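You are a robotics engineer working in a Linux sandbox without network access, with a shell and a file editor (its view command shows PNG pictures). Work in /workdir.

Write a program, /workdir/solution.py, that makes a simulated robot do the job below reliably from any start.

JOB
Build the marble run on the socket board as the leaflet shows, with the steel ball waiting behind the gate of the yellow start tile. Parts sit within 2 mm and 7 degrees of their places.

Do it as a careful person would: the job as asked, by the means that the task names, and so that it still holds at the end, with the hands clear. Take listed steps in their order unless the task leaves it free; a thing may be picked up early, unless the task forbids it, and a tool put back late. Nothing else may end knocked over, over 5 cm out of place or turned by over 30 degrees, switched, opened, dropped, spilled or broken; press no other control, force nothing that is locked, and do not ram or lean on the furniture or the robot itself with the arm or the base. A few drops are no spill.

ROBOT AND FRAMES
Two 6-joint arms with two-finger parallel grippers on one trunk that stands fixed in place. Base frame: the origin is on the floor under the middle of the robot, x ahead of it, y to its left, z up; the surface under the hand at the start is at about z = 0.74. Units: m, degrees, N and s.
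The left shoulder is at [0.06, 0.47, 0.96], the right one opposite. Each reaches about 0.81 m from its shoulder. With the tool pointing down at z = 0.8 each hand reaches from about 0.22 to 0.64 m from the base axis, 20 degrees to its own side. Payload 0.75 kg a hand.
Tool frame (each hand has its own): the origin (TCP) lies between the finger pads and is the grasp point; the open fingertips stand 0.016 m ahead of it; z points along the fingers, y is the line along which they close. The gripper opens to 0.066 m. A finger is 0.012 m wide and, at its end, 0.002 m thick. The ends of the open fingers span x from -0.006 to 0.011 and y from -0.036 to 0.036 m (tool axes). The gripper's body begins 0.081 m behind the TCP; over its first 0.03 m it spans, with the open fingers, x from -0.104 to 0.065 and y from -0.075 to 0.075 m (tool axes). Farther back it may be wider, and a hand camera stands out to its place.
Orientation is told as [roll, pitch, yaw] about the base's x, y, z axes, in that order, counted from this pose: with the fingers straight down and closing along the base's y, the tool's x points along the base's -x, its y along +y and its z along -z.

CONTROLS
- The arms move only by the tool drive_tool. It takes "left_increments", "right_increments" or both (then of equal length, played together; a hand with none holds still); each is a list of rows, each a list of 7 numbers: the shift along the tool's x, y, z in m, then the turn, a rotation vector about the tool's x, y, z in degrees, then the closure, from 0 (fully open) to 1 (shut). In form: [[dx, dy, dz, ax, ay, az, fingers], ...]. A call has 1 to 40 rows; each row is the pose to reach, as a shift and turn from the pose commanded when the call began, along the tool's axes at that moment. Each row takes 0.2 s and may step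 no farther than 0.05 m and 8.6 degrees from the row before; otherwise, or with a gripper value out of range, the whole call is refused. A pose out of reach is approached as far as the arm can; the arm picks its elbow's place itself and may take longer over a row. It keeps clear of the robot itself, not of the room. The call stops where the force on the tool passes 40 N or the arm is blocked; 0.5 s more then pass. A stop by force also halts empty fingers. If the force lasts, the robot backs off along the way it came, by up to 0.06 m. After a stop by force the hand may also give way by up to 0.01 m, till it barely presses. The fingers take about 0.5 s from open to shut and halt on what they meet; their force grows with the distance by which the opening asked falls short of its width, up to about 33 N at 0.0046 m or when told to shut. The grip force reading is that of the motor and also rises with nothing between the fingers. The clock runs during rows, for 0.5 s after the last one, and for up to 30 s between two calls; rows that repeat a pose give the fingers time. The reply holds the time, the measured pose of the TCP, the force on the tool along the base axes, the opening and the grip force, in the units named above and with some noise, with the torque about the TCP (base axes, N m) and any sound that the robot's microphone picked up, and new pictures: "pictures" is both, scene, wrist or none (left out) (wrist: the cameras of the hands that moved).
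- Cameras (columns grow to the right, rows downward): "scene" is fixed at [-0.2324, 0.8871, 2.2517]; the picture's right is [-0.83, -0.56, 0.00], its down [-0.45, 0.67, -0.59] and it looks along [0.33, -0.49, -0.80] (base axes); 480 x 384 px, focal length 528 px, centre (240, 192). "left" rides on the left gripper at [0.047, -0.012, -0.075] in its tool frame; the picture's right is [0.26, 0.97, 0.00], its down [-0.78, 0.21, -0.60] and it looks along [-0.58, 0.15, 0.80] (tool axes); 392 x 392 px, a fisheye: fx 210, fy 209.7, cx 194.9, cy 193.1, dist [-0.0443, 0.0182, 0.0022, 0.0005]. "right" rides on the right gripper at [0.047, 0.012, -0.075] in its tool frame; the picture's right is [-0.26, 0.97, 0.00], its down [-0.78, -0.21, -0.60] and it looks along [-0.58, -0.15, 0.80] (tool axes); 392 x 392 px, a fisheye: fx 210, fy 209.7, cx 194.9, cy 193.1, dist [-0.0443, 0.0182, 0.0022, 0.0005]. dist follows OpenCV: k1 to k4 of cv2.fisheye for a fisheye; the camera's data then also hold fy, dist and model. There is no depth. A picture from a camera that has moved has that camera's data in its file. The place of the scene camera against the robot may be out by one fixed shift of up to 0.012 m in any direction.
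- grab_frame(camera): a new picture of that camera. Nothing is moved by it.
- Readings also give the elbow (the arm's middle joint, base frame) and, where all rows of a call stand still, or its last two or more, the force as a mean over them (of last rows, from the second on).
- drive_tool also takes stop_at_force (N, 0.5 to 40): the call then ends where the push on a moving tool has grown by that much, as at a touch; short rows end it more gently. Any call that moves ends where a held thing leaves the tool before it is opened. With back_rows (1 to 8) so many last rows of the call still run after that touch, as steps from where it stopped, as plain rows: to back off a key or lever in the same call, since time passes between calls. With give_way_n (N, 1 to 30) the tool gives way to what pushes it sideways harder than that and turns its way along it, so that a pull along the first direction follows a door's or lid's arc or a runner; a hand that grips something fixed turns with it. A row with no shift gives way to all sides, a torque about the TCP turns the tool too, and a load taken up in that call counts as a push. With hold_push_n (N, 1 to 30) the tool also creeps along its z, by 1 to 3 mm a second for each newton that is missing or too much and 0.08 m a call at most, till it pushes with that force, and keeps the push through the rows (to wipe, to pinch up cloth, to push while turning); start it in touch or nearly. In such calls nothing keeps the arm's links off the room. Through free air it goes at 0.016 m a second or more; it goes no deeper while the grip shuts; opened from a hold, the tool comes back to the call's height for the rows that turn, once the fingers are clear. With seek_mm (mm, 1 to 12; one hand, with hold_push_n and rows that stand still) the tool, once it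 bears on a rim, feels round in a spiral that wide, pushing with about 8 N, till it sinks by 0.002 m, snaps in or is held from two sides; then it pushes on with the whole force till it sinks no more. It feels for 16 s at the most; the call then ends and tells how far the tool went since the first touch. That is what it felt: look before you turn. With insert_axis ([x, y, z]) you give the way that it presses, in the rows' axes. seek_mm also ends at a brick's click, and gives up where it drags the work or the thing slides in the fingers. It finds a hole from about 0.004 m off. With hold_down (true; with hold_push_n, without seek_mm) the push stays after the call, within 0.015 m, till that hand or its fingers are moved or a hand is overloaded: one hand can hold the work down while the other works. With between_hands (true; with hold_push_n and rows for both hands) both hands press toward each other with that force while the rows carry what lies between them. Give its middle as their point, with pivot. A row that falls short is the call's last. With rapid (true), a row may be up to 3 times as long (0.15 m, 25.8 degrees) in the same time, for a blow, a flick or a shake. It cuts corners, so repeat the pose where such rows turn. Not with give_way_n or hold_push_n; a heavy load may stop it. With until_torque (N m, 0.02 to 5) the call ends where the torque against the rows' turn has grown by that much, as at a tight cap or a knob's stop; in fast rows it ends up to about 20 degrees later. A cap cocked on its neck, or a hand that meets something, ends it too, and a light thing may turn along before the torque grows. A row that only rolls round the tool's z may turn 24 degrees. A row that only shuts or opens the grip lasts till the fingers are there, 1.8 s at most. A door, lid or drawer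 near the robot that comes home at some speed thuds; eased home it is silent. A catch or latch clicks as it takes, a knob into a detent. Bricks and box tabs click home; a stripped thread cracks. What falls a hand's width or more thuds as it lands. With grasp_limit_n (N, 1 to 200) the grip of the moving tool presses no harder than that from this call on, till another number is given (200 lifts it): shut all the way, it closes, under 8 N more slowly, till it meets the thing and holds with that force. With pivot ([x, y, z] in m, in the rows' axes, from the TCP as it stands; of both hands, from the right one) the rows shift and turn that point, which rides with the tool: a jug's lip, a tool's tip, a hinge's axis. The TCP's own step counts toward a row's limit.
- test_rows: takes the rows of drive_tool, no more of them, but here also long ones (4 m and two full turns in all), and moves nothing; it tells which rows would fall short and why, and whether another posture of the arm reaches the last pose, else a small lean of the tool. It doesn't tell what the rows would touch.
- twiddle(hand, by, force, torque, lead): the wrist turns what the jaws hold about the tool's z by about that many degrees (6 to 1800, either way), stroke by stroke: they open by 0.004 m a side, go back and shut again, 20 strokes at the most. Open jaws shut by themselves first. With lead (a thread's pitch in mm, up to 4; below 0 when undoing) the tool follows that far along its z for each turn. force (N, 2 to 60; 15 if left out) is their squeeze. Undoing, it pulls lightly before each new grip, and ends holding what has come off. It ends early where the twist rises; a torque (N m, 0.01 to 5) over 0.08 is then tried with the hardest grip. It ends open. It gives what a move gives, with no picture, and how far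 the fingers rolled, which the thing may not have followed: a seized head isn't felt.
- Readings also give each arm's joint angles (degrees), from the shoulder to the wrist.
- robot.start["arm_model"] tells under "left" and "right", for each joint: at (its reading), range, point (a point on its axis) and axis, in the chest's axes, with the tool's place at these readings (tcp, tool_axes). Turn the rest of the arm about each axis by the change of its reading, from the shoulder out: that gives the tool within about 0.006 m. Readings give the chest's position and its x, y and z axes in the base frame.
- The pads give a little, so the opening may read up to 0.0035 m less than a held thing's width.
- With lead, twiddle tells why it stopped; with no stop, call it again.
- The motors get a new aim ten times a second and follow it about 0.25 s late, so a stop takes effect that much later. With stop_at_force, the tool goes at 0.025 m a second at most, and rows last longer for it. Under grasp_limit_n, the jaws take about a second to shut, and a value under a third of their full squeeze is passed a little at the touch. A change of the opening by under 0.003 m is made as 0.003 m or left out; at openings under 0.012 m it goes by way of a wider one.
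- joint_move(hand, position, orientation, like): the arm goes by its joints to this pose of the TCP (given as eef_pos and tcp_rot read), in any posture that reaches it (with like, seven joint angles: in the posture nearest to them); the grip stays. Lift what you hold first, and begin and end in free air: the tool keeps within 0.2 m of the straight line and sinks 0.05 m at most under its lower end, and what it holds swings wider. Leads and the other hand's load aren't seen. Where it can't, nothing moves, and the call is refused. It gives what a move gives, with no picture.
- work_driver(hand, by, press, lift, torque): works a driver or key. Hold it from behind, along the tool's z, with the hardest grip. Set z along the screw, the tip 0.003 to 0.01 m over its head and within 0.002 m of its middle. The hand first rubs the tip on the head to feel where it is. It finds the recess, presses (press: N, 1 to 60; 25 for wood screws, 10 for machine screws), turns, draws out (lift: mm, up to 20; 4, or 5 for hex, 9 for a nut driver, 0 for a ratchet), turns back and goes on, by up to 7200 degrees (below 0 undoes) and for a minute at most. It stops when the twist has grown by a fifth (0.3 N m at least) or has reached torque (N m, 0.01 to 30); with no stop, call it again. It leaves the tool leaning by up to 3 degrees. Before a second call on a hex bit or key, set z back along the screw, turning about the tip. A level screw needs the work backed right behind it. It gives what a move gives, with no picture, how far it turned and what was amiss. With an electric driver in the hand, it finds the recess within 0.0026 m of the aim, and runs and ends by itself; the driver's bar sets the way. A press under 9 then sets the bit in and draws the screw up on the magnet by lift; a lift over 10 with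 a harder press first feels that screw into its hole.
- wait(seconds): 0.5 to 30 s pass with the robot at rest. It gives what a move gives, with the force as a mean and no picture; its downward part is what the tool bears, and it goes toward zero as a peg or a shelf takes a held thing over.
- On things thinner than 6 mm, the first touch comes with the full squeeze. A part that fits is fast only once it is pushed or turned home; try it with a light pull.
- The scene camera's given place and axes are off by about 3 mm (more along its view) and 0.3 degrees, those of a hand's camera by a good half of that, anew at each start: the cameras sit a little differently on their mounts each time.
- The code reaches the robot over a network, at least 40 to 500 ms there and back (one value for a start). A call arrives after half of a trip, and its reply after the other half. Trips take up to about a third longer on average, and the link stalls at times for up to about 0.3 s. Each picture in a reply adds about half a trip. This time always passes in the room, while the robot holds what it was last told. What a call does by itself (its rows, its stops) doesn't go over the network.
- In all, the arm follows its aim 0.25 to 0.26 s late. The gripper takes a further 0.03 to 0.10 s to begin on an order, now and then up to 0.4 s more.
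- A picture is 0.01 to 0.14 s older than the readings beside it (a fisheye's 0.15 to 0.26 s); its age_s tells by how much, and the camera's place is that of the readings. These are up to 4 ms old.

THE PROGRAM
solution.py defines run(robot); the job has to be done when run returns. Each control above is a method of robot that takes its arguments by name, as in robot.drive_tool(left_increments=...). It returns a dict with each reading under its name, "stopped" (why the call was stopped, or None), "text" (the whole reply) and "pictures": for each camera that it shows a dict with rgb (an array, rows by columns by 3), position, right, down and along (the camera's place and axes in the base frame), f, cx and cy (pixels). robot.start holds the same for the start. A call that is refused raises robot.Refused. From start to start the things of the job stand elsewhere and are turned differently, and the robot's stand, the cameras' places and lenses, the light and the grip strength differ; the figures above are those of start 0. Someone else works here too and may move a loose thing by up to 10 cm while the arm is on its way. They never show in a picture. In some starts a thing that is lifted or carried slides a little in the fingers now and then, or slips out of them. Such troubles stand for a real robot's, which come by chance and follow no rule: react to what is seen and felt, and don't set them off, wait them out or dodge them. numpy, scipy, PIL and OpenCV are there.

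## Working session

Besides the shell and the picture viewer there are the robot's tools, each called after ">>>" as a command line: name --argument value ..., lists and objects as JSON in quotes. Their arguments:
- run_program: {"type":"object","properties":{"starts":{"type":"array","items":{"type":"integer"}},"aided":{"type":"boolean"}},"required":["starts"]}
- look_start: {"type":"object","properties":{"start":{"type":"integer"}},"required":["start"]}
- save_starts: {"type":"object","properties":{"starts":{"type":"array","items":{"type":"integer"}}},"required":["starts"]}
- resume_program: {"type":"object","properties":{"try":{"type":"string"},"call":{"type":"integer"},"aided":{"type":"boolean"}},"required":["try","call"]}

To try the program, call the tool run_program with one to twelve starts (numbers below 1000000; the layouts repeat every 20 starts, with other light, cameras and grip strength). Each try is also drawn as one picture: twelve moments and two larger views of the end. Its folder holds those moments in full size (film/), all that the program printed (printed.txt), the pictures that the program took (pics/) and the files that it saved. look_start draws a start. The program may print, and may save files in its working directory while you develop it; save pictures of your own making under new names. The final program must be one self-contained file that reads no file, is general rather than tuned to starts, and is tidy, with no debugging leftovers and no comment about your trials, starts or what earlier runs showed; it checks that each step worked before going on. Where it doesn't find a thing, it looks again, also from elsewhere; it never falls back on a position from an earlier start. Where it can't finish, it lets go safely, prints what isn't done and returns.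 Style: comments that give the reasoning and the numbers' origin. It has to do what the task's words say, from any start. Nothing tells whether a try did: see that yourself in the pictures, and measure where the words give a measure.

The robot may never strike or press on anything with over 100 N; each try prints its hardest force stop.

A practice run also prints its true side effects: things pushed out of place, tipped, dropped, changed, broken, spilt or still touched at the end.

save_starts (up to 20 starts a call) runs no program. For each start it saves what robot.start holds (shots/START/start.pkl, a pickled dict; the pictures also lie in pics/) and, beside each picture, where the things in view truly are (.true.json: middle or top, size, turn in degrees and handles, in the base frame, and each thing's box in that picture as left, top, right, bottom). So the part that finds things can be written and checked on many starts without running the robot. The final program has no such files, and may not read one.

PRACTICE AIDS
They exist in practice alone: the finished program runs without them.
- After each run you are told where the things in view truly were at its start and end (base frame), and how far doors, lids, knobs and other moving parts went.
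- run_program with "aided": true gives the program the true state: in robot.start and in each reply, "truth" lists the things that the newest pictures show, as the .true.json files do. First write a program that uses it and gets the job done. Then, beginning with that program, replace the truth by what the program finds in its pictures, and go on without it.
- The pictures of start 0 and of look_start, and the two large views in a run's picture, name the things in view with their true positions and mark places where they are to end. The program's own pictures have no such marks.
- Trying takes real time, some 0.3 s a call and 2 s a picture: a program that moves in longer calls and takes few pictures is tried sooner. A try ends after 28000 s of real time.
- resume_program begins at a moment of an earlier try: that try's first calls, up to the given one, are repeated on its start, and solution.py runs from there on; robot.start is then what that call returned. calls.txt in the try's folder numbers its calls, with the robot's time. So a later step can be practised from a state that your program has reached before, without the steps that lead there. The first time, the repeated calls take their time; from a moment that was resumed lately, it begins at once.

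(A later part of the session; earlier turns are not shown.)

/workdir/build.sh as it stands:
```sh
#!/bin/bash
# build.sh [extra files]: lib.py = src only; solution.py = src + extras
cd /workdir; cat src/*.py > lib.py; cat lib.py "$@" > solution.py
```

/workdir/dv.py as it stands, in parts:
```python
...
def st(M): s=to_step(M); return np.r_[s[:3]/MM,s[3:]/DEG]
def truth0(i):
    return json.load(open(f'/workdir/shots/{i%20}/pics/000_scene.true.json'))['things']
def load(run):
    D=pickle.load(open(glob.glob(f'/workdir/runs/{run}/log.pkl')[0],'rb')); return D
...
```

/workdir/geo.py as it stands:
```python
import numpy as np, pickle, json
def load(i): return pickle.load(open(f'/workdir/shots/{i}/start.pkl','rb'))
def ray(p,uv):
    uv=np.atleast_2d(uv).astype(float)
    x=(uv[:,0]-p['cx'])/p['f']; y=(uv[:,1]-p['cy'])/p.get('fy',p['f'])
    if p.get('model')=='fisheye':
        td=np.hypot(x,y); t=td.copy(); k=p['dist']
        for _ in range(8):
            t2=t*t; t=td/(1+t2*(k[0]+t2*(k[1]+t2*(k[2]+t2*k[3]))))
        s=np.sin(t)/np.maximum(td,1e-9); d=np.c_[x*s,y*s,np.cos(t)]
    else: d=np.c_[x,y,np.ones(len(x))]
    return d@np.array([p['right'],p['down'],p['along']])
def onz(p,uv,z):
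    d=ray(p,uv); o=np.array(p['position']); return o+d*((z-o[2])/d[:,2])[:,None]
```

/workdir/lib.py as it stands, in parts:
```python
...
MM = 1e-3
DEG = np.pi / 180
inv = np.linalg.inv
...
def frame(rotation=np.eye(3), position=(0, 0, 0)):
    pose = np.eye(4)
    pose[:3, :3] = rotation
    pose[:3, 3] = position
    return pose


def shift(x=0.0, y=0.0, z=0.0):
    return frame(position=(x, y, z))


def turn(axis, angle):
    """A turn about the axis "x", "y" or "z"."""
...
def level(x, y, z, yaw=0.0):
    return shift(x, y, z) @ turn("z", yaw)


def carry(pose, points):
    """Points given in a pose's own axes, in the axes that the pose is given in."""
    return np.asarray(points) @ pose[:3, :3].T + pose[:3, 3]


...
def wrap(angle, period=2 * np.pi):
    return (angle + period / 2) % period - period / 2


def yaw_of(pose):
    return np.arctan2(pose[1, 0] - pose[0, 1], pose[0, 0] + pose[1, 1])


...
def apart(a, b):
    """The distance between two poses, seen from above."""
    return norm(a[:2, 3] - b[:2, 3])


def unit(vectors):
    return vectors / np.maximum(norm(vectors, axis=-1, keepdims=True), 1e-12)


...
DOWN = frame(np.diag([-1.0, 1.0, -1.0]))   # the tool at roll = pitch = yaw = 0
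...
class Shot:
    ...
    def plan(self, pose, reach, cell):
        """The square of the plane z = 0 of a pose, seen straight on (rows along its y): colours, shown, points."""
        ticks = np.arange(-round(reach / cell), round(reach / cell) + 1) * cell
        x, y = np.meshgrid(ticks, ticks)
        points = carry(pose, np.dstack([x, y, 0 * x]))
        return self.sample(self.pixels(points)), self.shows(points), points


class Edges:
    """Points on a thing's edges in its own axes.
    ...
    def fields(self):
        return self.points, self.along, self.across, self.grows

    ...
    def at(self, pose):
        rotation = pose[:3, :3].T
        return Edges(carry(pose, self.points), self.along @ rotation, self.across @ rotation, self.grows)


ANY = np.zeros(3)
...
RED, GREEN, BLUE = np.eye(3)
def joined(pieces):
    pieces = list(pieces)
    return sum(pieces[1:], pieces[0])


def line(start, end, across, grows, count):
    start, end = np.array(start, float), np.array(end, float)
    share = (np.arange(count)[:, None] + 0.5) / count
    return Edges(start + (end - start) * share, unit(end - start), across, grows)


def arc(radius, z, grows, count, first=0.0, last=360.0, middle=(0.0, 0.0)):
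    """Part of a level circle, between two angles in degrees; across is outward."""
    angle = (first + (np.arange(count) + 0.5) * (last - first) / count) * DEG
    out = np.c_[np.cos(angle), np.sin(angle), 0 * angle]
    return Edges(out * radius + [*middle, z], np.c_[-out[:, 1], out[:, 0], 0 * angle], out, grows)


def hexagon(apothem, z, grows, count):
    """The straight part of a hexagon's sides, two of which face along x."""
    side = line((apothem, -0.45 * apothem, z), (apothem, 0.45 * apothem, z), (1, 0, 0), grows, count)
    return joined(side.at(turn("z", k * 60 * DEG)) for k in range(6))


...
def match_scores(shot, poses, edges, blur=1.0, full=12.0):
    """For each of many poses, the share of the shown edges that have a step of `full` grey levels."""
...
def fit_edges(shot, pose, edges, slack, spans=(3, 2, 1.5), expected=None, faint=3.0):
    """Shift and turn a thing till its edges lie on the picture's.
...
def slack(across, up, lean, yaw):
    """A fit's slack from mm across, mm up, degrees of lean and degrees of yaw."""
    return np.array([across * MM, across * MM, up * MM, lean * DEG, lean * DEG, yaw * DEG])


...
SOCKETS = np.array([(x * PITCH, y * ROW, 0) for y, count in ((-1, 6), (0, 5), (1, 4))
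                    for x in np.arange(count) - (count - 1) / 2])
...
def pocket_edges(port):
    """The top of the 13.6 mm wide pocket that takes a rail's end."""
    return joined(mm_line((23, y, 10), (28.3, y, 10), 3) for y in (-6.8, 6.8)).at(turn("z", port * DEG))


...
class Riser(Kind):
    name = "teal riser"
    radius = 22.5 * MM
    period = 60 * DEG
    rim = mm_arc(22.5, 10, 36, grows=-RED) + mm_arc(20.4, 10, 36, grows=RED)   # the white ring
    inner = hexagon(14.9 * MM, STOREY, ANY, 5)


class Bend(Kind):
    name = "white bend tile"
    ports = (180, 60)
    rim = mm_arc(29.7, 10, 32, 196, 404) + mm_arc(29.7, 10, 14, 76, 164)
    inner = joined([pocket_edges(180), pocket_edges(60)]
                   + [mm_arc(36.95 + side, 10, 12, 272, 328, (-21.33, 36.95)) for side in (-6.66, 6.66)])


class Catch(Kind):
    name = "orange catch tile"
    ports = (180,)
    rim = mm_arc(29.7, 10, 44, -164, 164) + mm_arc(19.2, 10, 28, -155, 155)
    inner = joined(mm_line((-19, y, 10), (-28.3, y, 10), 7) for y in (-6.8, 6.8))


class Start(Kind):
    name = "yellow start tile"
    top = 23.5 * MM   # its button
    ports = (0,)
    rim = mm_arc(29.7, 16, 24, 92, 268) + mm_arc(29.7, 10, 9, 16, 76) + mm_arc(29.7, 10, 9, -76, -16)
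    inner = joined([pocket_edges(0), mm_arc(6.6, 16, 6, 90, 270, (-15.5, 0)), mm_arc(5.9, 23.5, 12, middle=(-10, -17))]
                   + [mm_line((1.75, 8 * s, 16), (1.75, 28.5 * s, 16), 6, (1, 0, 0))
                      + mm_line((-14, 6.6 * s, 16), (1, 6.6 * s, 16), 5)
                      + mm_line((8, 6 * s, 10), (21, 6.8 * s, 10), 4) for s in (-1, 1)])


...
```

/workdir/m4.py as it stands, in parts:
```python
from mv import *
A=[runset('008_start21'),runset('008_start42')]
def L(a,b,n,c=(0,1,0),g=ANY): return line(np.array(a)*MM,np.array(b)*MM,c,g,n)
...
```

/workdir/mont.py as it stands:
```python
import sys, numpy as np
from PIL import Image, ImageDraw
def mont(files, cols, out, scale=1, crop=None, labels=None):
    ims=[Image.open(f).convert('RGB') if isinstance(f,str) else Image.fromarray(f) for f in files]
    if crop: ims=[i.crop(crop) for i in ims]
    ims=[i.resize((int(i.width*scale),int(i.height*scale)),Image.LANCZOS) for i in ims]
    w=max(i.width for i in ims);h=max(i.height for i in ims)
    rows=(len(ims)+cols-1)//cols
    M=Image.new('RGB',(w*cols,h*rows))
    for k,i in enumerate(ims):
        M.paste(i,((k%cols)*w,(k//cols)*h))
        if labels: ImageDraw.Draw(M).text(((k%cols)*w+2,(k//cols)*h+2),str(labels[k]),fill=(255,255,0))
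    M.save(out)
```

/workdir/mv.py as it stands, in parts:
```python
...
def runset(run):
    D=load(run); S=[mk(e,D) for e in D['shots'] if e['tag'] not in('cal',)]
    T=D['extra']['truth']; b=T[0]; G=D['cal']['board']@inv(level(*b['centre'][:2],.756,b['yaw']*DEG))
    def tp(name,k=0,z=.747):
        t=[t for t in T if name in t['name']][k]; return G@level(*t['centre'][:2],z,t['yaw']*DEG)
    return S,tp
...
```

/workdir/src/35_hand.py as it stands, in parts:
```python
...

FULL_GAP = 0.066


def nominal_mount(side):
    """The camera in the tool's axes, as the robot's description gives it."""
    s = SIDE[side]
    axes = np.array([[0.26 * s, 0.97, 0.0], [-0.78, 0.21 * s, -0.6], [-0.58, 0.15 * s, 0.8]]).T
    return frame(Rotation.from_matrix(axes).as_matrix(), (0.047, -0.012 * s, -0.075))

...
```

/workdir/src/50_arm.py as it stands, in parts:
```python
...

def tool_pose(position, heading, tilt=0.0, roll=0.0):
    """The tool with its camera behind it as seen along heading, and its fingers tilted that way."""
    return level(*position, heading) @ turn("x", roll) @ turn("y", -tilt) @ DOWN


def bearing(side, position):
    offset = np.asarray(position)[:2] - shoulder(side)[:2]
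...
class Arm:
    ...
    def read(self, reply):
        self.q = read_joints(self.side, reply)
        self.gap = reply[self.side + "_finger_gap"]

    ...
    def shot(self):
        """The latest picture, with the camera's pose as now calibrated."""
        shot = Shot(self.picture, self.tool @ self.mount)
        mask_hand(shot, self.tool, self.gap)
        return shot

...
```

View /workdir/v/a.png

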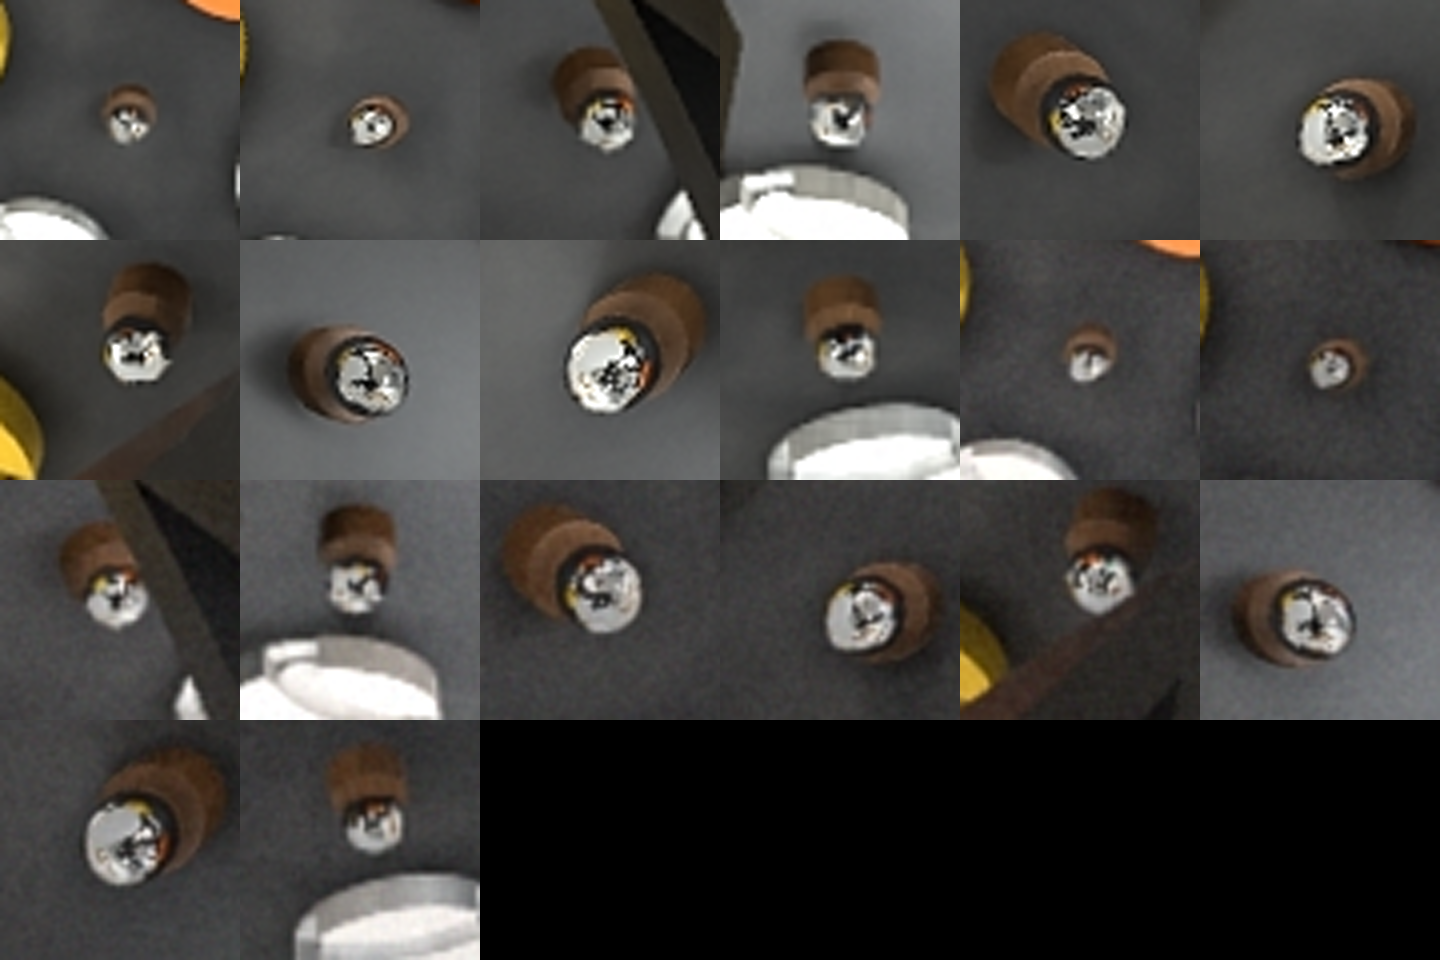

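```bash
cd /workdir; cp src/45_parts.py old/45_parts_v1.py; cat > src/45_parts.py <<'E'
# --------------------------------------------------------------------------
# The parts.  Sizes are in mm here, fitted to hand pictures from several sides.
# --------------------------------------------------------------------------

STOREY = 10 * MM    # the body of a riser or tile
PEG = 3 * MM        # the hexagonal peg under it, and the depth of a socket

Solid = namedtuple("Solid", "middle radius low high")   # an upright cylinder


def mm_line(start, end, count, across=(0, 1, 0), grows=ANY):
    return line(np.array(start) * MM, np.array(end) * MM, across, grows, count)


def mm_arc(radius, z, count, first=0.0, last=360.0, middle=(0, 0), grows=ANY):
    return arc(radius * MM, z * MM, grows, count, first, last, np.array(middle) * MM)


def ramp(values, zero, one):
    return np.clip((values - zero) / (one - zero), 0, 1)


def grip_pose(heading, tilt, roll=0.0, depth=0.0):
    """The tool with the middle of its fingertips this deep beyond the origin (degrees and mm)."""
    return tool_pose((0, 0, 0), heading * DEG, tilt * DEG, roll * DEG) @ shift(z=depth * MM) @ inv(PINCH)


class Kind:
    """What a sort of part looks like, and how it can be held."""

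    name = ""
    period = 2 * np.pi   # after this turn it looks and fits the same
    stands = 0.0         # its origin's height over a flat top that it lies on
    face = 0.0           # the height, over its origin, of what is seen from above
    width = 0.0          # between the fingers
    opening = FULL_GAP   # of the fingers as they come and go
    cylinders = ()       # x, y, radius, bottom and top of the cylinders that it is made of
    cell = 2 * MM        # of the plan in which it is sought
    stencil_yaws = (0.0,)

    def __init__(self):
        poses, awkwardness = zip(*self.list_grips())
        self.grips, self.awkwardness = np.array(poses), np.array(awkwardness)

    def list_grips(self):
        """Yield each pose of the tool in the part's axes, with a cost for how awkward it is."""
        raise NotImplementedError

    def tint(self, rgb):
        """How much each pixel has of the part's colour, from 0 to 1."""
        return ramp(rgb[..., 2], 50, 200)

    def zones(self, x, y):
        """Where, around its origin, that colour is and where it is not (x and y in mm)."""
        raise NotImplementedError

    def outline(self, eye):
        """The edges that fix its place, for a camera at this point of its own axes."""
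        raise NotImplementedError

    def edges(self, eye):
        """All of its edges."""
        return self.outline(eye)

    def solids(self, pose):
        for x, y, radius, low, high in np.array(self.cylinders) * MM:
            middle = carry(pose, (x, y, 0))
            yield Solid(middle[:2], radius, middle[2] + low, middle[2] + high)

    def turned_like(self, seat, pose):
        """Of the ways to sit on a seat, the one nearest to a pose."""
        yaw = yaw_of(inv(seat) @ pose)
        return seat @ turn("z", yaw - wrap(yaw, self.period))


class Disc(Kind):
    """A riser or tile; its origin is the middle of the face that it stands on, above its peg."""

    radius = 29.7
    stands = PEG
    face = STOREY
    ports = ()       # directions of its pockets, in degrees
    inner = None     # the edges that fix its turn

    def __init__(self):
        self.width = 2 * self.radius * MM
        self.cylinders = ((0, 0, self.radius - 0.3, 0, 9.5),) + self.cylinders
        super().__init__()

    def list_grips(self):
        for heading, tilt in itertools.product(range(0, 360, 5), range(0, 46, 5)):
            # A finger is 10 degrees wide to each side at the rim, and a pocket 13.
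            if all(abs(wrap(heading + 90 - port, 180)) >= 30 for port in self.ports):
                # A tilted fingertip has one corner lower, so it is set a little higher.
                yield shift(z=(4 + 2 * np.sin(tilt * DEG)) * MM) @ grip_pose(heading, tilt), (tilt / 25) ** 2

    def zones(self, x, y):
        distance = np.hypot(x, y) - self.radius
        return distance < -3, (distance > 4) & (distance < 10)

    def edges(self, eye):
        return self.outline(eye) + self.inner


class Riser(Disc):
    name = "teal riser"
    radius = 22.5
    period = 60 * DEG
    ring = mm_arc(22.5, 10, 36, grows=-RED) + mm_arc(20.4, 10, 36, grows=RED)   # white, on its top
    inner = hexagon(14.9 * MM, STOREY, ANY, 5)

    def tint(self, rgb):
        return ramp(1 - rgb[..., 0] / (rgb[..., 1:].min(-1) + 5), 0.15, 0.35)

    def outline(self, eye):
        return self.ring


def pocket_edges(port):
    """The top of the 13.6 mm wide pocket that takes a rail's end."""
    return joined(mm_line((23, y, 10), (28.3, y, 10), 3) for y in (-6.8, 6.8)).at(turn("z", port * DEG))


class Tile(Disc):
    rim = None   # the top edge of its wall

    def outline(self, eye):
        """The wall's top, but its foot where the wall faces the camera and has the top's colour."""
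        faces = ((eye - self.rim.points) * self.rim.across).sum(1) > 0
        points = np.where(faces[:, None], self.rim.points * (1, 1, 0), self.rim.points)
        return Edges(points, *self.rim.fields()[1:])


class Bend(Tile):
    name = "white bend tile"
    ports = (180, 60)
    rim = mm_arc(29.7, 10, 32, 196, 404) + mm_arc(29.7, 10, 14, 76, 164)
    inner = joined([pocket_edges(180), pocket_edges(60)]
                   + [mm_arc(36.95 + side, 10, 12, 272, 328, (-21.33, 36.95)) for side in (-6.66, 6.66)])

    def tint(self, rgb):
        return ramp(rgb.min(-1), 100, 170)


class Catch(Tile):
    name = "orange catch tile"
    ports = (180,)
    rim = mm_arc(29.7, 10, 44, -164, 164)
    inner = joined([mm_arc(19.2, 10, 28, -155, 155)] + [mm_line((-19, y, 10), (-28.3, y, 10), 7) for y in (-6.8, 6.8)])

    def tint(self, rgb):
        red, green, blue = np.moveaxis(rgb + 5, -1, 0)
        return ramp(green / red, 0.72, 0.6) * ramp(blue / red, 0.55, 0.42)


class Start(Tile):
    """Its half away from the pocket is 6 mm higher and carries the gate's button."""

    name = "yellow start tile"
    ports = (0,)
    cylinders = ((-15, 0, 14, 0, 15.5), (-9, 17, 10, 0, 15.5), (-10, -17, 5.6, 0, 23))
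    rim = mm_arc(29.7, 16, 24, 92, 268) + mm_arc(29.7, 10, 9, 16, 76) + mm_arc(29.7, 10, 9, -76, -16)
    inner = joined([pocket_edges(0), mm_arc(6.6, 16, 6, 90, 270, (-15.5, 0)), mm_arc(5.9, 23.5, 12, middle=(-10, -17))]
                   + [mm_line((1.75, 8 * s, 16), (1.75, 28.5 * s, 16), 6, (1, 0, 0))
                      + mm_line((-14, 6.6 * s, 16), (1, 6.6 * s, 16), 5)
                      + mm_line((8, 6 * s, 10), (21, 6.8 * s, 10), 4) for s in (-1, 1)])

    def tint(self, rgb):
        red, green, blue = np.moveaxis(rgb + 5, -1, 0)
        return ramp(green / red, 0.6, 0.72) * ramp(blue / green, 0.55, 0.4)


class Rail(Kind):
    """Two steel rods, joined near each end by a cream plate with cheeks; its origin lies between the rods."""

    period = np.pi
    stands = 3.2 * MM
    width = 12.6 * MM
    opening = 24 * MM
    cell = 1 * MM
    stencil_yaws = np.arange(0, 180, 4) * DEG

    def __init__(self, name, half, holds):
        self.name, self.half, self.holds = name, half, holds
        self.cylinders = tuple((x, 0, 7, -3, 2) for x in np.linspace(7 - half, half - 7, int(half / 4)))
        super().__init__()

    def list_grips(self):
        for x, heading, tilt, roll, depth in itertools.product(
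                self.holds, (0, 180), range(-10, 46, 5), range(-30, 31, 5), (4.5, 3.5, 2.5)):
            # Rolled fingers meet one rod nearer to their tips.
            spare = depth - 5 * abs(np.sin(roll * DEG))
            if spare >= 2:
                cost = (tilt / 30) ** 2 + (roll / 15) ** 2 + (x / 30) ** 2 + (4.5 - spare) / 2
                yield shift(x * MM) @ grip_pose(heading, tilt, roll, depth), cost

    def zones(self, x, y):
        x, y = self.half - np.abs(x), np.abs(y)
        plates = (x > 9) & (x < 17) & (y < 7.5)
        rods = (x > 0) & (np.abs(y - 5) < 1.1)
        around = (x > -8) & (y < 15) & ((y > 10) | (x < -2)) | (y < 2.1) & ((x < 6) | (x > 20) & (x < self.half - 6))
        return plates | rods, around

    def outline(self, eye):
        pieces = []
        for s in (-1, 1):
            for x, inward in ((self.half - 8.3, -s), (self.half - 17, s)):
                pieces.append(mm_line((s * x, -2.3, -1.8), (s * x, 2.3, -1.8), 3, (inward, 0, 0), BLUE))
            for side in (-1, 1):
                z = -2 if side * eye[1] > 8 * MM else 2.8
                pieces.append(mm_line((s * (self.half - 18.5), 8 * side, z), (s * (self.half - 9.4), 8 * side, z),
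                                      5, (0, -side, 0), BLUE))
            # A rod's outline lies 1.3 mm to each side of its axis, across the line of sight.
            across = unit(np.array([0, eye[2], 5 * s * MM - eye[1]]))
            for side in (-1, 1):
                point, length = np.array([0, 5 * s, 0]) + 1.3 * side * across, np.array([self.half - 22, 0, 0])
                pieces.append(mm_line(point - length, point + length, int(self.half / 5), -side * across, BLUE))
        return joined(pieces)


class Ball(Kind):
    name = "steel ball"
    period = 10 * DEG
    stands = 6.35 * MM
    width = 12.7 * MM
    opening = 20 * MM
    cylinders = ((0, 0, 6.35, -6, 6),)
    cell = 1 * MM

    def list_grips(self):
        for heading, tilt, depth in itertools.product(range(0, 360, 10), range(0, 46, 5), (3.5, 2.5, 1.8)):
            yield grip_pose(heading, tilt, 0, depth), (tilt / 30) ** 2 + (3.5 - depth) / 2

    def zones(self, x, y):
        distance = np.hypot(x, y)
        return distance < 4.6, (distance > 7) & (distance < 11)

    def outline(self, eye):
        """The horizon as the ball mirrors it: the room above is bluer than anything that the ball lies on."""
        normals = unit(unit(eye) + mm_arc(1, 0, 24).across)
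        along = unit(np.roll(normals, -1, 0) - np.roll(normals, 1, 0))
        return Edges(self.stands * normals, along, np.cross(along, unit(eye)), -BLUE)

    def turned_like(self, seat, pose):
        return frame(pose[:3, :3], seat[:3, 3])


RISER, BEND, CATCH, START, BALL = Riser(), Bend(), Catch(), Start(), Ball()
SHORT_RAIL = Rail("short track rail", 36.7, holds=(0,))
LONG_RAIL = Rail("long track rail", 66.7, holds=(-22, -14, 0, 14, 22))


def eye_of(shot, pose):
    return carry(inv(pose), shot.eye[:3, 3])


def locate(shot, kind, guess, reach=0.0, swing=0.0, loose=slack(3, 1, 3, 10)):
    """Fit a part near a guess: seek its outline within reach, its turn within swing, then fit all its edges."""
    pose = guess
    turns = [turn("z", yaw) for yaw in np.arange(-round(swing / DEG), round(swing / DEG) + 1) * DEG]
    if reach:
        ticks = np.arange(-reach, reach + 1e-6, 1 * MM)
        outline = kind.outline(eye_of(shot, pose))
        tries = [guess @ shift(x, y) @ twist for x in ticks for y in ticks
                 for twist in (turns[::2] if isinstance(kind, Rail) else [np.eye(4)])]
        pose = tries[np.argmax(match_scores(shot, tries, outline, full=25))]
        pose = fit_edges(shot, pose, outline, loose, (3, 2)).pose
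    if isinstance(kind, Disc):
        tries = [pose @ twist for twist in turns]
        inner = np.array([match_scores(shot, tries, kind.inner)])
        pose = tries[np.argmax(inner)]
    expected = frame((guess @ turn("z", yaw_of(inv(guess) @ pose)))[:3, :3], np.r_[pose[:2, 3], guess[2, 3]])
    return fit_edges(shot, pose, kind.edges(eye_of(shot, pose)), loose, expected=expected)


def spot(shot, kind, height, least=0.3):
    """Poses at this height at which the picture shows the kind's colour in the kind's shape, the best first."""
    ahead = shot.eye[:3, 3] + (shot.eye[2, 3] - height) * shot.eye[:3, 2] / 2
    colours, shown, points = shot.plan(shift(ahead[0], ahead[1], height + kind.face), 0.25, kind.cell)
    tint = np.float32(np.where(shown, kind.tint(colours), 0))
    size = max(abs(x) + radius for x, _, radius, _, _ in kind.cylinders)
    ticks = np.arange(-int((size + 12) * MM / kind.cell), int((size + 12) * MM / kind.cell) + 1) * kind.cell / MM
    x, y = np.meshgrid(ticks, ticks)
    answers = []
    for yaw in kind.stencil_yaws:
        inside, outside = kind.zones(x * np.cos(yaw) + y * np.sin(yaw), y * np.cos(yaw) - x * np.sin(yaw))
        stencil = np.float32(inside / inside.sum() - outside / outside.sum())
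        answers.append(cv2.filter2D(tint, -1, stencil, borderType=cv2.BORDER_CONSTANT))
    answer, best_yaw = np.max(answers, 0), np.argmax(answers, 0)
    while answer.max() > least:
        row, column = np.unravel_index(np.argmax(answer), answer.shape)
        yield answer[row, column], level(*points[row, column, :2], height, kind.stencil_yaws[best_yaw[row, column]])
        cv2.circle(answer, (int(column), int(row)), int(kind.width / kind.cell), 0.0, -1)
E
python3 - <<'E'
import re
p='/workdir/src/35_hand.py'; s=open(p).read()
s=s.replace('''FULL_GAP = 0.066
''','''FULL_GAP = 0.066
PINCH = shift(3.6 * MM, 0, 16.3 * MM)   # midway between the fingertips' edges, where the toed-in fingers grip


def tool_pose(position, heading, tilt=0.0, roll=0.0):
    """The tool with its camera behind it as seen along heading, and its fingers tilted that way."""
    return level(*position, heading) @ turn("x", roll) @ turn("y", -tilt) @ DOWN
''')
open(p,'w').write(s)
p='/workdir/src/50_arm.py'; s=open(p).read()
s=s.replace('''def tool_pose(position, heading, tilt=0.0, roll=0.0):
    """The tool with its camera behind it as seen along heading, and its fingers tilted that way."""
    return level(*position, heading) @ turn("x", roll) @ turn("y", -tilt) @ DOWN


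''','')
open(p,'w').write(s)
E
./build.sh; cat > t1.py <<'E'
from mv import *
import time
K={'riser':(RISER,.747),'bend':(BEND,.747),'orange':(CATCH,.747),'yellow':(START,.747),'short':(SHORT_RAIL,.7545),'long':(LONG_RAIL,.7545),'ball':(BALL,.762)}
ims=[]
for run in ('008_start21','008_start42'):
    S,tp=runset(run)
    for i in (0,1,20,21):
        s=S[i]; items=[]
        for name,(kind,z) in K.items():
            t0=time.time(); out=[]
            for a,P in itertools.islice(spot(s,kind,z,.22),10):
                f=locate(s,kind,P,3*MM,kind.period/2 if isinstance(kind,Disc) else 4*DEG,slack(3,2,2,10) if kind is not BALL else slack(3,.1,.1,.1))
                n=len(kind.edges(eye_of(s,P)).points)
                d=''
                if name!='ball':
                    c=[]
                    for k in range(8):
                        try: c.append(tp(name,k,z))
                        except IndexError: pass
                    T=min(c,key=lambda T:apart(T,f.pose)); e=st(inv(kind.turned_like(T,f.pose))@f.pose)
                    d=str(np.round(e,0).astype(int).tolist()).replace(' ','') if apart(T,f.pose)<.01 else 'FALSE'
                else: d=str(np.round(f.pose[:2,3]*1e3))
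                out.append(f'{a:.2f} {f.matched}/{f.shown}/{n} {d}')
            if out: print(run[-2:],i,name,'%.1fs'%(time.time()-t0),' | '.join(out))
E
python3 t1.py
```

```text
21 0 bend 0.1s 1.00 71/76/82 [0,0,-2,0,0,0] | 1.00 80/82/82 [1,0,-1,0,0,-1] | 0.46 36/70/82 FALSE | 0.42 49/82/82 FALSE | 0.38 37/65/82 FALSE | 0.36 55/82/82 FALSE | 0.35 53/82/82 FALSE | 0.34 24/60/82 FALSE | 0.27 50/77/82 FALSE | 0.23 49/82/82 FALSE
21 0 orange 0.0s 0.95 86/86/86 [-1,-1,-1,1,1,0]
21 0 yellow 0.0s 0.93 93/96/96 [-1,1,-2,0,-1,0]
21 0 short 0.9s 0.74 57/60/60 [0,2,1,0,0,-1] | 0.61 53/60/60 FALSE | 0.55 60/60/60 [0,0,-1,0,1,-2] | 0.55 30/60/60 FALSE | 0.51 28/60/60 FALSE | 0.48 34/60/60 FALSE | 0.47 26/53/60 FALSE | 0.45 12/59/60 FALSE | 0.45 18/59/60 FALSE | 0.45 39/60/60 FALSE
21 0 long 0.5s 0.58 73/84/84 [1,2,0,0,1,-1] | 0.54 64/84/84 FALSE | 0.47 60/84/84 FALSE | 0.44 40/84/84 FALSE | 0.41 26/62/84 FALSE | 0.39 44/58/84 FALSE | 0.37 47/84/84 FALSE | 0.37 15/67/84 FALSE | 0.36 54/84/84 FALSE | 0.36 45/84/84 FALSE
21 0 ball 0.1s 0.74 24/24/24 [ 383. -408.] | 0.71 16/21/24 [538. -60.] | 0.65 22/24/24 [ 546. -357.] | 0.62 19/24/24 [ 593. -382.] | 0.61 24/24/24 [ 546. -403.] | 0.60 13/24/24 [ 673. -198.] | 0.60 24/24/24 [ 543. -258.] | 0.55 15/24/24 [454. -62.] | 0.53 23/24/24 [ 592. -278.] | 0.53 15/23/24 [ 498. -192.]
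21 1 bend 0.1s 1.00 82/82/82 [1,0,-1,-1,0,-1] | 1.00 80/82/82 [0,1,-2,0,0,0] | 0.72 31/66/82 FALSE | 0.55 44/82/82 FALSE | 0.47 47/80/82 FALSE | 0.43 37/71/82 FALSE | 0.40 45/71/82 FALSE | 0.32 49/82/82 FALSE | 0.32 52/82/82 FALSE | 0.26 42/76/82 FALSE
21 1 yellow 0.0s 0.95 80/85/96 [-1,1,-1,0,0,0]
21 1 short 0.8s 0.70 58/60/60 [1,2,1,0,0,0] | 0.66 47/60/60 FALSE | 0.63 60/60/60 [1,0,-1,0,2,-1] | 0.55 42/60/60 FALSE | 0.52 18/36/60 FALSE | 0.50 38/60/60 FALSE | 0.48 28/60/60 FALSE | 0.47 34/60/60 FALSE | 0.46 23/55/60 FALSE | 0.43 25/60/60 FALSE
21 1 long 0.6s 0.67 78/84/84 [2,2,0,1,2,-2] | 0.54 58/84/84 FALSE | 0.51 60/84/84 FALSE | 0.45 52/84/84 FALSE | 0.45 54/84/84 FALSE | 0.44 45/84/84 FALSE | 0.42 45/84/84 FALSE | 0.40 48/77/84 FALSE | 0.39 43/73/84 FALSE | 0.38 35/84/84 FALSE
21 1 ball 0.1s 0.86 19/24/24 [ 381. -407.] | 0.68 17/24/24 [ 596. -381.] | 0.67 20/24/24 [ 550. -357.] | 0.66 21/24/24 [ 595. -329.] | 0.65 16/24/24 [ 551. -403.] | 0.60 23/24/24 [ 445. -334.] | 0.59 23/24/24 [ 552. -304.] | 0.54 24/24/24 [ 551. -257.] | 0.53 16/24/24 [538. -60.] | 0.52 24/24/24 [ 597. -277.]
21 20 riser 0.1s 1.00 102/102/102 [0,0,0,0,0,0] | 1.00 77/99/102 [0,0,0,0,-1,7] | 1.00 102/102/102 [0,0,0,0,0,0] | 0.99 84/102/102 [0,0,1,0,0,0] | 0.95 77/102/102 [1,-1,0,0,-1,3] | 0.88 62/102/102 [0,-1,1,1,-4,9] | 0.68 43/63/102 [2,-1,-1,-2,0,-8]
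21 20 bend 0.1s 0.50 39/75/82 FALSE | 0.36 44/82/82 FALSE | 0.31 15/82/82 FALSE | 0.29 36/82/82 FALSE | 0.26 32/66/82 FALSE | 0.24 35/82/82 FALSE
21 20 short 0.7s 0.55 20/60/60 FALSE | 0.53 23/60/60 FALSE | 0.49 24/60/60 FALSE | 0.47 19/60/60 FALSE | 0.45 30/60/60 FALSE | 0.45 19/55/60 FALSE | 0.44 21/60/60 FALSE | 0.43 22/60/60 FALSE | 0.41 22/60/60 FALSE | 0.41 20/60/60 FALSE
21 20 long 0.5s 0.30 24/60/84 FALSE | 0.29 26/84/84 FALSE | 0.28 28/84/84 FALSE | 0.27 30/84/84 FALSE | 0.26 23/84/84 FALSE | 0.24 13/68/84 FALSE | 0.24 21/82/84 FALSE | 0.24 22/73/84 FALSE | 0.24 20/83/84 FALSE | 0.23 8/78/84 FALSE
21 20 ball 0.1s 0.66 10/15/24 [537.  90.] | 0.56 14/24/24 [456.  85.] | 0.44 7/13/24 [535. 129.] | 0.43 17/24/24 [594. 247.] | 0.43 17/24/24 [460. 153.] | 0.43 17/24/24 [484. 170.] | 0.41 17/24/24 [470. 165.] | 0.41 8/24/24 [470.  92.] | 0.41 8/24/24 [503.  92.] | 0.41 14/24/24 [458. 139.]
21 21 riser 0.1s 1.00 98/102/102 [0,0,1,0,0,0] | 1.00 102/102/102 [0,0,1,0,0,-1] | 1.00 101/102/102 [0,0,1,0,0,1] | 1.00 95/102/102 [0,0,2,-3,0,0] | 0.98 75/102/102 [0,-1,2,3,-5,-11] | 0.56 29/61/102 [-6,-2,-1,0,0,11]
21 21 bend 0.1s 0.53 45/82/82 FALSE | 0.50 32/82/82 FALSE | 0.38 15/65/82 FALSE | 0.37 23/82/82 FALSE | 0.36 23/76/82 FALSE | 0.33 30/82/82 FALSE | 0.25 44/74/82 FALSE | 0.25 29/82/82 FALSE | 0.24 8/82/82 FALSE | 0.24 32/70/82 FALSE
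21 21 short 0.7s 0.70 12/60/60 FALSE | 0.65 13/60/60 FALSE | 0.55 13/60/60 FALSE | 0.54 27/60/60 FALSE | 0.54 13/60/60 FALSE | 0.52 10/57/60 FALSE | 0.48 22/60/60 FALSE | 0.45 22/60/60 FALSE | 0.44 29/60/60 FALSE | 0.43 27/60/60 FALSE
21 21 long 0.5s 0.51 23/84/84 FALSE | 0.47 17/63/84 FALSE | 0.43 33/84/84 FALSE | 0.43 21/79/84 FALSE | 0.41 33/81/84 FALSE | 0.40 32/84/84 FALSE | 0.40 14/52/84 FALSE | 0.39 23/84/84 FALSE | 0.38 20/84/84 FALSE | 0.36 28/84/84 FALSE
21 21 ball 0.1s 0.58 0/24/24 [630. 581.] | 0.58 16/24/24 [616.  97.] | 0.58 18/24/24 [476. 150.] | 0.56 13/21/24 [468. 160.] | 0.50 13/16/24 [492. 120.] | 0.49 12/24/24 [556.  97.] | 0.49 11/24/24 [625. 562.] | 0.49 15/24/24 [541.  90.] | 0.47 7/24/24 [547. 578.] | 0.45 7/24/24 [520.  94.]
42 0 bend 0.1s 1.00 80/82/82 [0,-1,-1,-1,0,0] | 0.95 73/74/82 [0,0,-1,0,0,1] | 0.51 43/82/82 FALSE | 0.50 40/71/82 FALSE | 0.34 38/67/82 FALSE | 0.30 27/55/82 FALSE | 0.28 44/73/82 FALSE | 0.27 42/74/82 FALSE | 0.25 32/63/82 FALSE | 0.24 26/64/82 FALSE
42 0 orange 0.0s 0.93 86/86/86 [0,0,-1,0,0,0]
42 0 yellow 0.0s 0.94 88/96/96 [1,0,-1,0,-1,0]
42 0 short 0.7s 0.71 54/60/60 [0,2,0,0,0,-1] | 0.65 35/60/60 FALSE | 0.61 21/60/60 FALSE | 0.56 45/60/60 FALSE | 0.56 60/60/60 [1,1,0,1,0,0] | 0.55 13/53/60 FALSE | 0.48 24/59/60 FALSE | 0.46 20/57/60 FALSE | 0.46 18/55/60 FALSE | 0.46 14/55/60 FALSE
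42 0 long 0.6s 0.51 74/84/84 [0,1,0,0,-1,1] | 0.51 63/84/84 FALSE | 0.48 33/84/84 FALSE | 0.42 57/84/84 FALSE | 0.39 27/84/84 FALSE | 0.37 44/64/84 FALSE | 0.37 29/84/84 FALSE | 0.36 36/84/84 FALSE | 0.34 55/84/84 [10,0,-2,0,-5,5] | 0.33 44/84/84 FALSE
42 0 ball 0.1s 0.69 24/24/24 [ 384. -423.] | 0.63 18/24/24 [ 674. -186.] | 0.62 24/24/24 [ 442. -349.] | 0.62 19/24/24 [ 662. -498.] | 0.59 5/24/24 [ 481. -421.] | 0.59 20/24/24 [ 497. -180.] | 0.58 24/24/24 [ 588. -341.] | 0.57 22/24/24 [ 545. -414.] | 0.57 20/24/24 [ 543. -369.] | 0.54 11/24/24 [473. -64.]
42 1 bend 0.1s 1.00 82/82/82 [0,0,0,0,0,0] | 0.92 82/82/82 [0,0,-2,0,1,0] | 0.62 32/64/82 FALSE | 0.49 39/82/82 FALSE | 0.40 42/80/82 FALSE | 0.37 46/76/82 FALSE | 0.35 43/82/82 FALSE | 0.35 50/82/82 FALSE | 0.26 31/53/82 FALSE
42 1 orange 0.0s 0.29 11/51/86 FALSE
42 1 yellow 0.0s 0.95 76/80/96 [0,0,-1,0,0,0]
42 1 short 0.7s 0.65 55/60/60 [1,1,1,1,0,-1] | 0.54 20/36/60 FALSE | 0.53 46/60/60 FALSE | 0.50 31/60/60 FALSE | 0.50 21/43/60 FALSE | 0.50 24/60/60 FALSE | 0.47 58/60/60 [2,1,0,0,1,-1] | 0.45 22/60/60 FALSE | 0.44 17/60/60 FALSE | 0.43 23/60/60 FALSE
42 1 long 0.5s 0.53 79/84/84 [0,1,0,1,0,0] | 0.44 56/84/84 FALSE | 0.42 41/84/84 FALSE | 0.41 34/84/84 FALSE | 0.41 24/84/84 FALSE | 0.41 31/81/84 FALSE | 0.40 36/76/84 FALSE | 0.38 59/84/84 FALSE | 0.37 57/84/84 FALSE | 0.35 44/84/84 FALSE
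42 1 ball 0.1s 0.71 18/20/24 [ 382. -423.] | 0.57 21/24/24 [ 592. -341.] | 0.56 20/24/24 [ 593. -392.] | 0.56 13/24/24 [632. -69.] | 0.54 11/17/24 [ 765. -509.] | 0.53 21/24/24 [ 551. -414.] | 0.52 24/24/24 [ 444. -349.] | 0.51 16/24/24 [ 551. -317.] | 0.49 11/24/24 [ 702. -211.] | 0.49 18/24/24 [ 548. -368.]
42 20 riser 0.1s 1.00 101/102/102 [0,1,1,-2,0,2] | 1.00 76/102/102 [0,0,0,0,-1,15] | 0.99 76/102/102 [0,0,1,1,0,8] | 0.99 102/102/102 [0,0,1,0,0,0] | 0.96 73/102/102 [0,0,0,0,0,-2] | 0.89 72/102/102 [0,-1,0,0,0,18] | 0.88 52/77/102 [-1,0,0,0,0,4] | 0.88 72/102/102 [0,0,-1,0,0,-18]
42 20 bend 0.1s 0.52 40/65/82 FALSE | 0.45 12/82/82 FALSE | 0.42 26/82/82 FALSE | 0.41 27/66/82 FALSE | 0.40 32/82/82 FALSE | 0.38 49/82/82 FALSE | 0.35 21/66/82 FALSE | 0.35 37/82/82 FALSE | 0.35 28/70/82 FALSE | 0.34 35/74/82 FALSE
42 20 short 0.8s 0.48 15/59/60 FALSE | 0.47 14/51/60 FALSE | 0.46 17/60/60 FALSE | 0.44 19/60/60 FALSE | 0.43 19/38/60 FALSE | 0.42 10/60/60 FALSE | 0.41 19/40/60 FALSE | 0.40 2/55/60 FALSE | 0.40 19/60/60 FALSE | 0.38 13/35/60 FALSE
42 20 long 0.5s 0.40 19/80/84 FALSE | 0.39 9/76/84 FALSE | 0.36 20/72/84 FALSE | 0.36 7/76/84 FALSE | 0.35 21/84/84 FALSE | 0.35 21/83/84 FALSE | 0.34 6/68/84 FALSE | 0.33 21/84/84 FALSE | 0.33 16/77/84 FALSE | 0.33 16/50/84 FALSE
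42 20 ball 0.1s 0.57 14/24/24 [512.  92.] | 0.52 9/24/24 [465.  93.] | 0.48 16/24/24 [504. 557.] | 0.48 0/24/24 [310. 579.] | 0.47 14/24/24 [480.  89.] | 0.45 14/24/24 [500. 187.] | 0.44 11/15/24 [514. 577.] | 0.40 0/15/24 [277. 400.] | 0.40 7/14/24 [554. 257.] | 0.39 13/17/24 [520. 148.]
42 21 riser 0.1s 1.00 102/102/102 [-1,1,1,0,0,0] | 1.00 95/102/102 [-2,1,1,0,1,0] | 1.00 101/102/102 [-2,0,0,0,0,0] | 1.00 102/102/102 [-2,0,1,0,0,0] | 0.98 74/102/102 [-3,1,1,1,0,-5] | 0.86 59/80/102 [-2,0,0,0,0,-15]
42 21 bend 0.1s 0.48 37/70/82 FALSE | 0.43 21/66/82 FALSE | 0.39 42/76/82 FALSE | 0.37 36/71/82 FALSE | 0.36 15/82/82 FALSE | 0.35 21/68/82 FALSE | 0.34 23/82/82 FALSE | 0.32 53/82/82 FALSE | 0.31 39/75/82 FALSE | 0.25 28/73/82 FALSE
42 21 short 0.7s 0.69 11/60/60 FALSE | 0.62 13/60/60 FALSE | 0.59 10/60/60 FALSE | 0.54 12/57/60 FALSE | 0.53 27/52/60 FALSE | 0.51 16/60/60 FALSE | 0.45 23/60/60 FALSE | 0.44 18/46/60 FALSE | 0.44 21/60/60 FALSE | 0.42 27/60/60 FALSE
42 21 long 0.6s 0.52 23/84/84 FALSE | 0.45 20/64/84 FALSE | 0.45 18/68/84 FALSE | 0.43 18/84/84 FALSE | 0.40 13/60/84 FALSE | 0.40 18/84/84 FALSE | 0.38 32/84/84 FALSE | 0.36 17/84/84 FALSE | 0.36 30/84/84 FALSE | 0.35 12/50/84 FALSE
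42 21 ball 0.1s 0.59 0/14/24 [631. 580.] | 0.57 14/24/24 [513.  91.] | 0.49 15/24/24 [628. 100.] | 0.49 22/24/24 [598.  88.] | 0.47 14/24/24 [619. 567.] | 0.47 13/17/24 [632. 267.] | 0.45 11/17/24 [418. 354.] | 0.45 17/22/24 [463. 161.] | 0.44 14/24/24 [475. 182.] | 0.43 16/24/24 [504. 187.]
```

```bash
cd /workdir; python3 - <<'E'
from dv import *
import geo
ims=[]
for i in range(20):
    p=geo.load(i)['pictures']['scene']; c=.0032
    X,Y=np.meshgrid(np.arange(.95,.15,-c),np.arange(.6,-.6,-c),indexing='ij')
    d=np.dstack([X,Y,0*X+.74])-p['position']; z=d@p['along']
    uv=np.dstack([d@p['right']/z*p['f']+p['cx'],d@p['down']/z*p['f']+p['cy']]).astype(np.float32)
    im=cv2.remap(np.asarray(p['rgb']),uv,None,cv2.INTER_CUBIC)
    b=truth0(i)[0]; B=level(*b['centre'][:2],.74,b['yaw']*DEG); far=carry(B,SOCKETS)[:,0].max()+.0357
    for x,col in((far+.05,(255,0,0)),(.25,(0,255,0)),(.7,(0,0,255))): im[int((.95-x)/c),::3]=col
    for y in (b['centre'][1]-.25,b['centre'][1]+.25): im[:120:3,int((.6-y)/c)]=(255,0,0)
    ims.append(im)
mont(ims,5,'v/a.png',labels=range(20))
E
```

```text
(no output)
```

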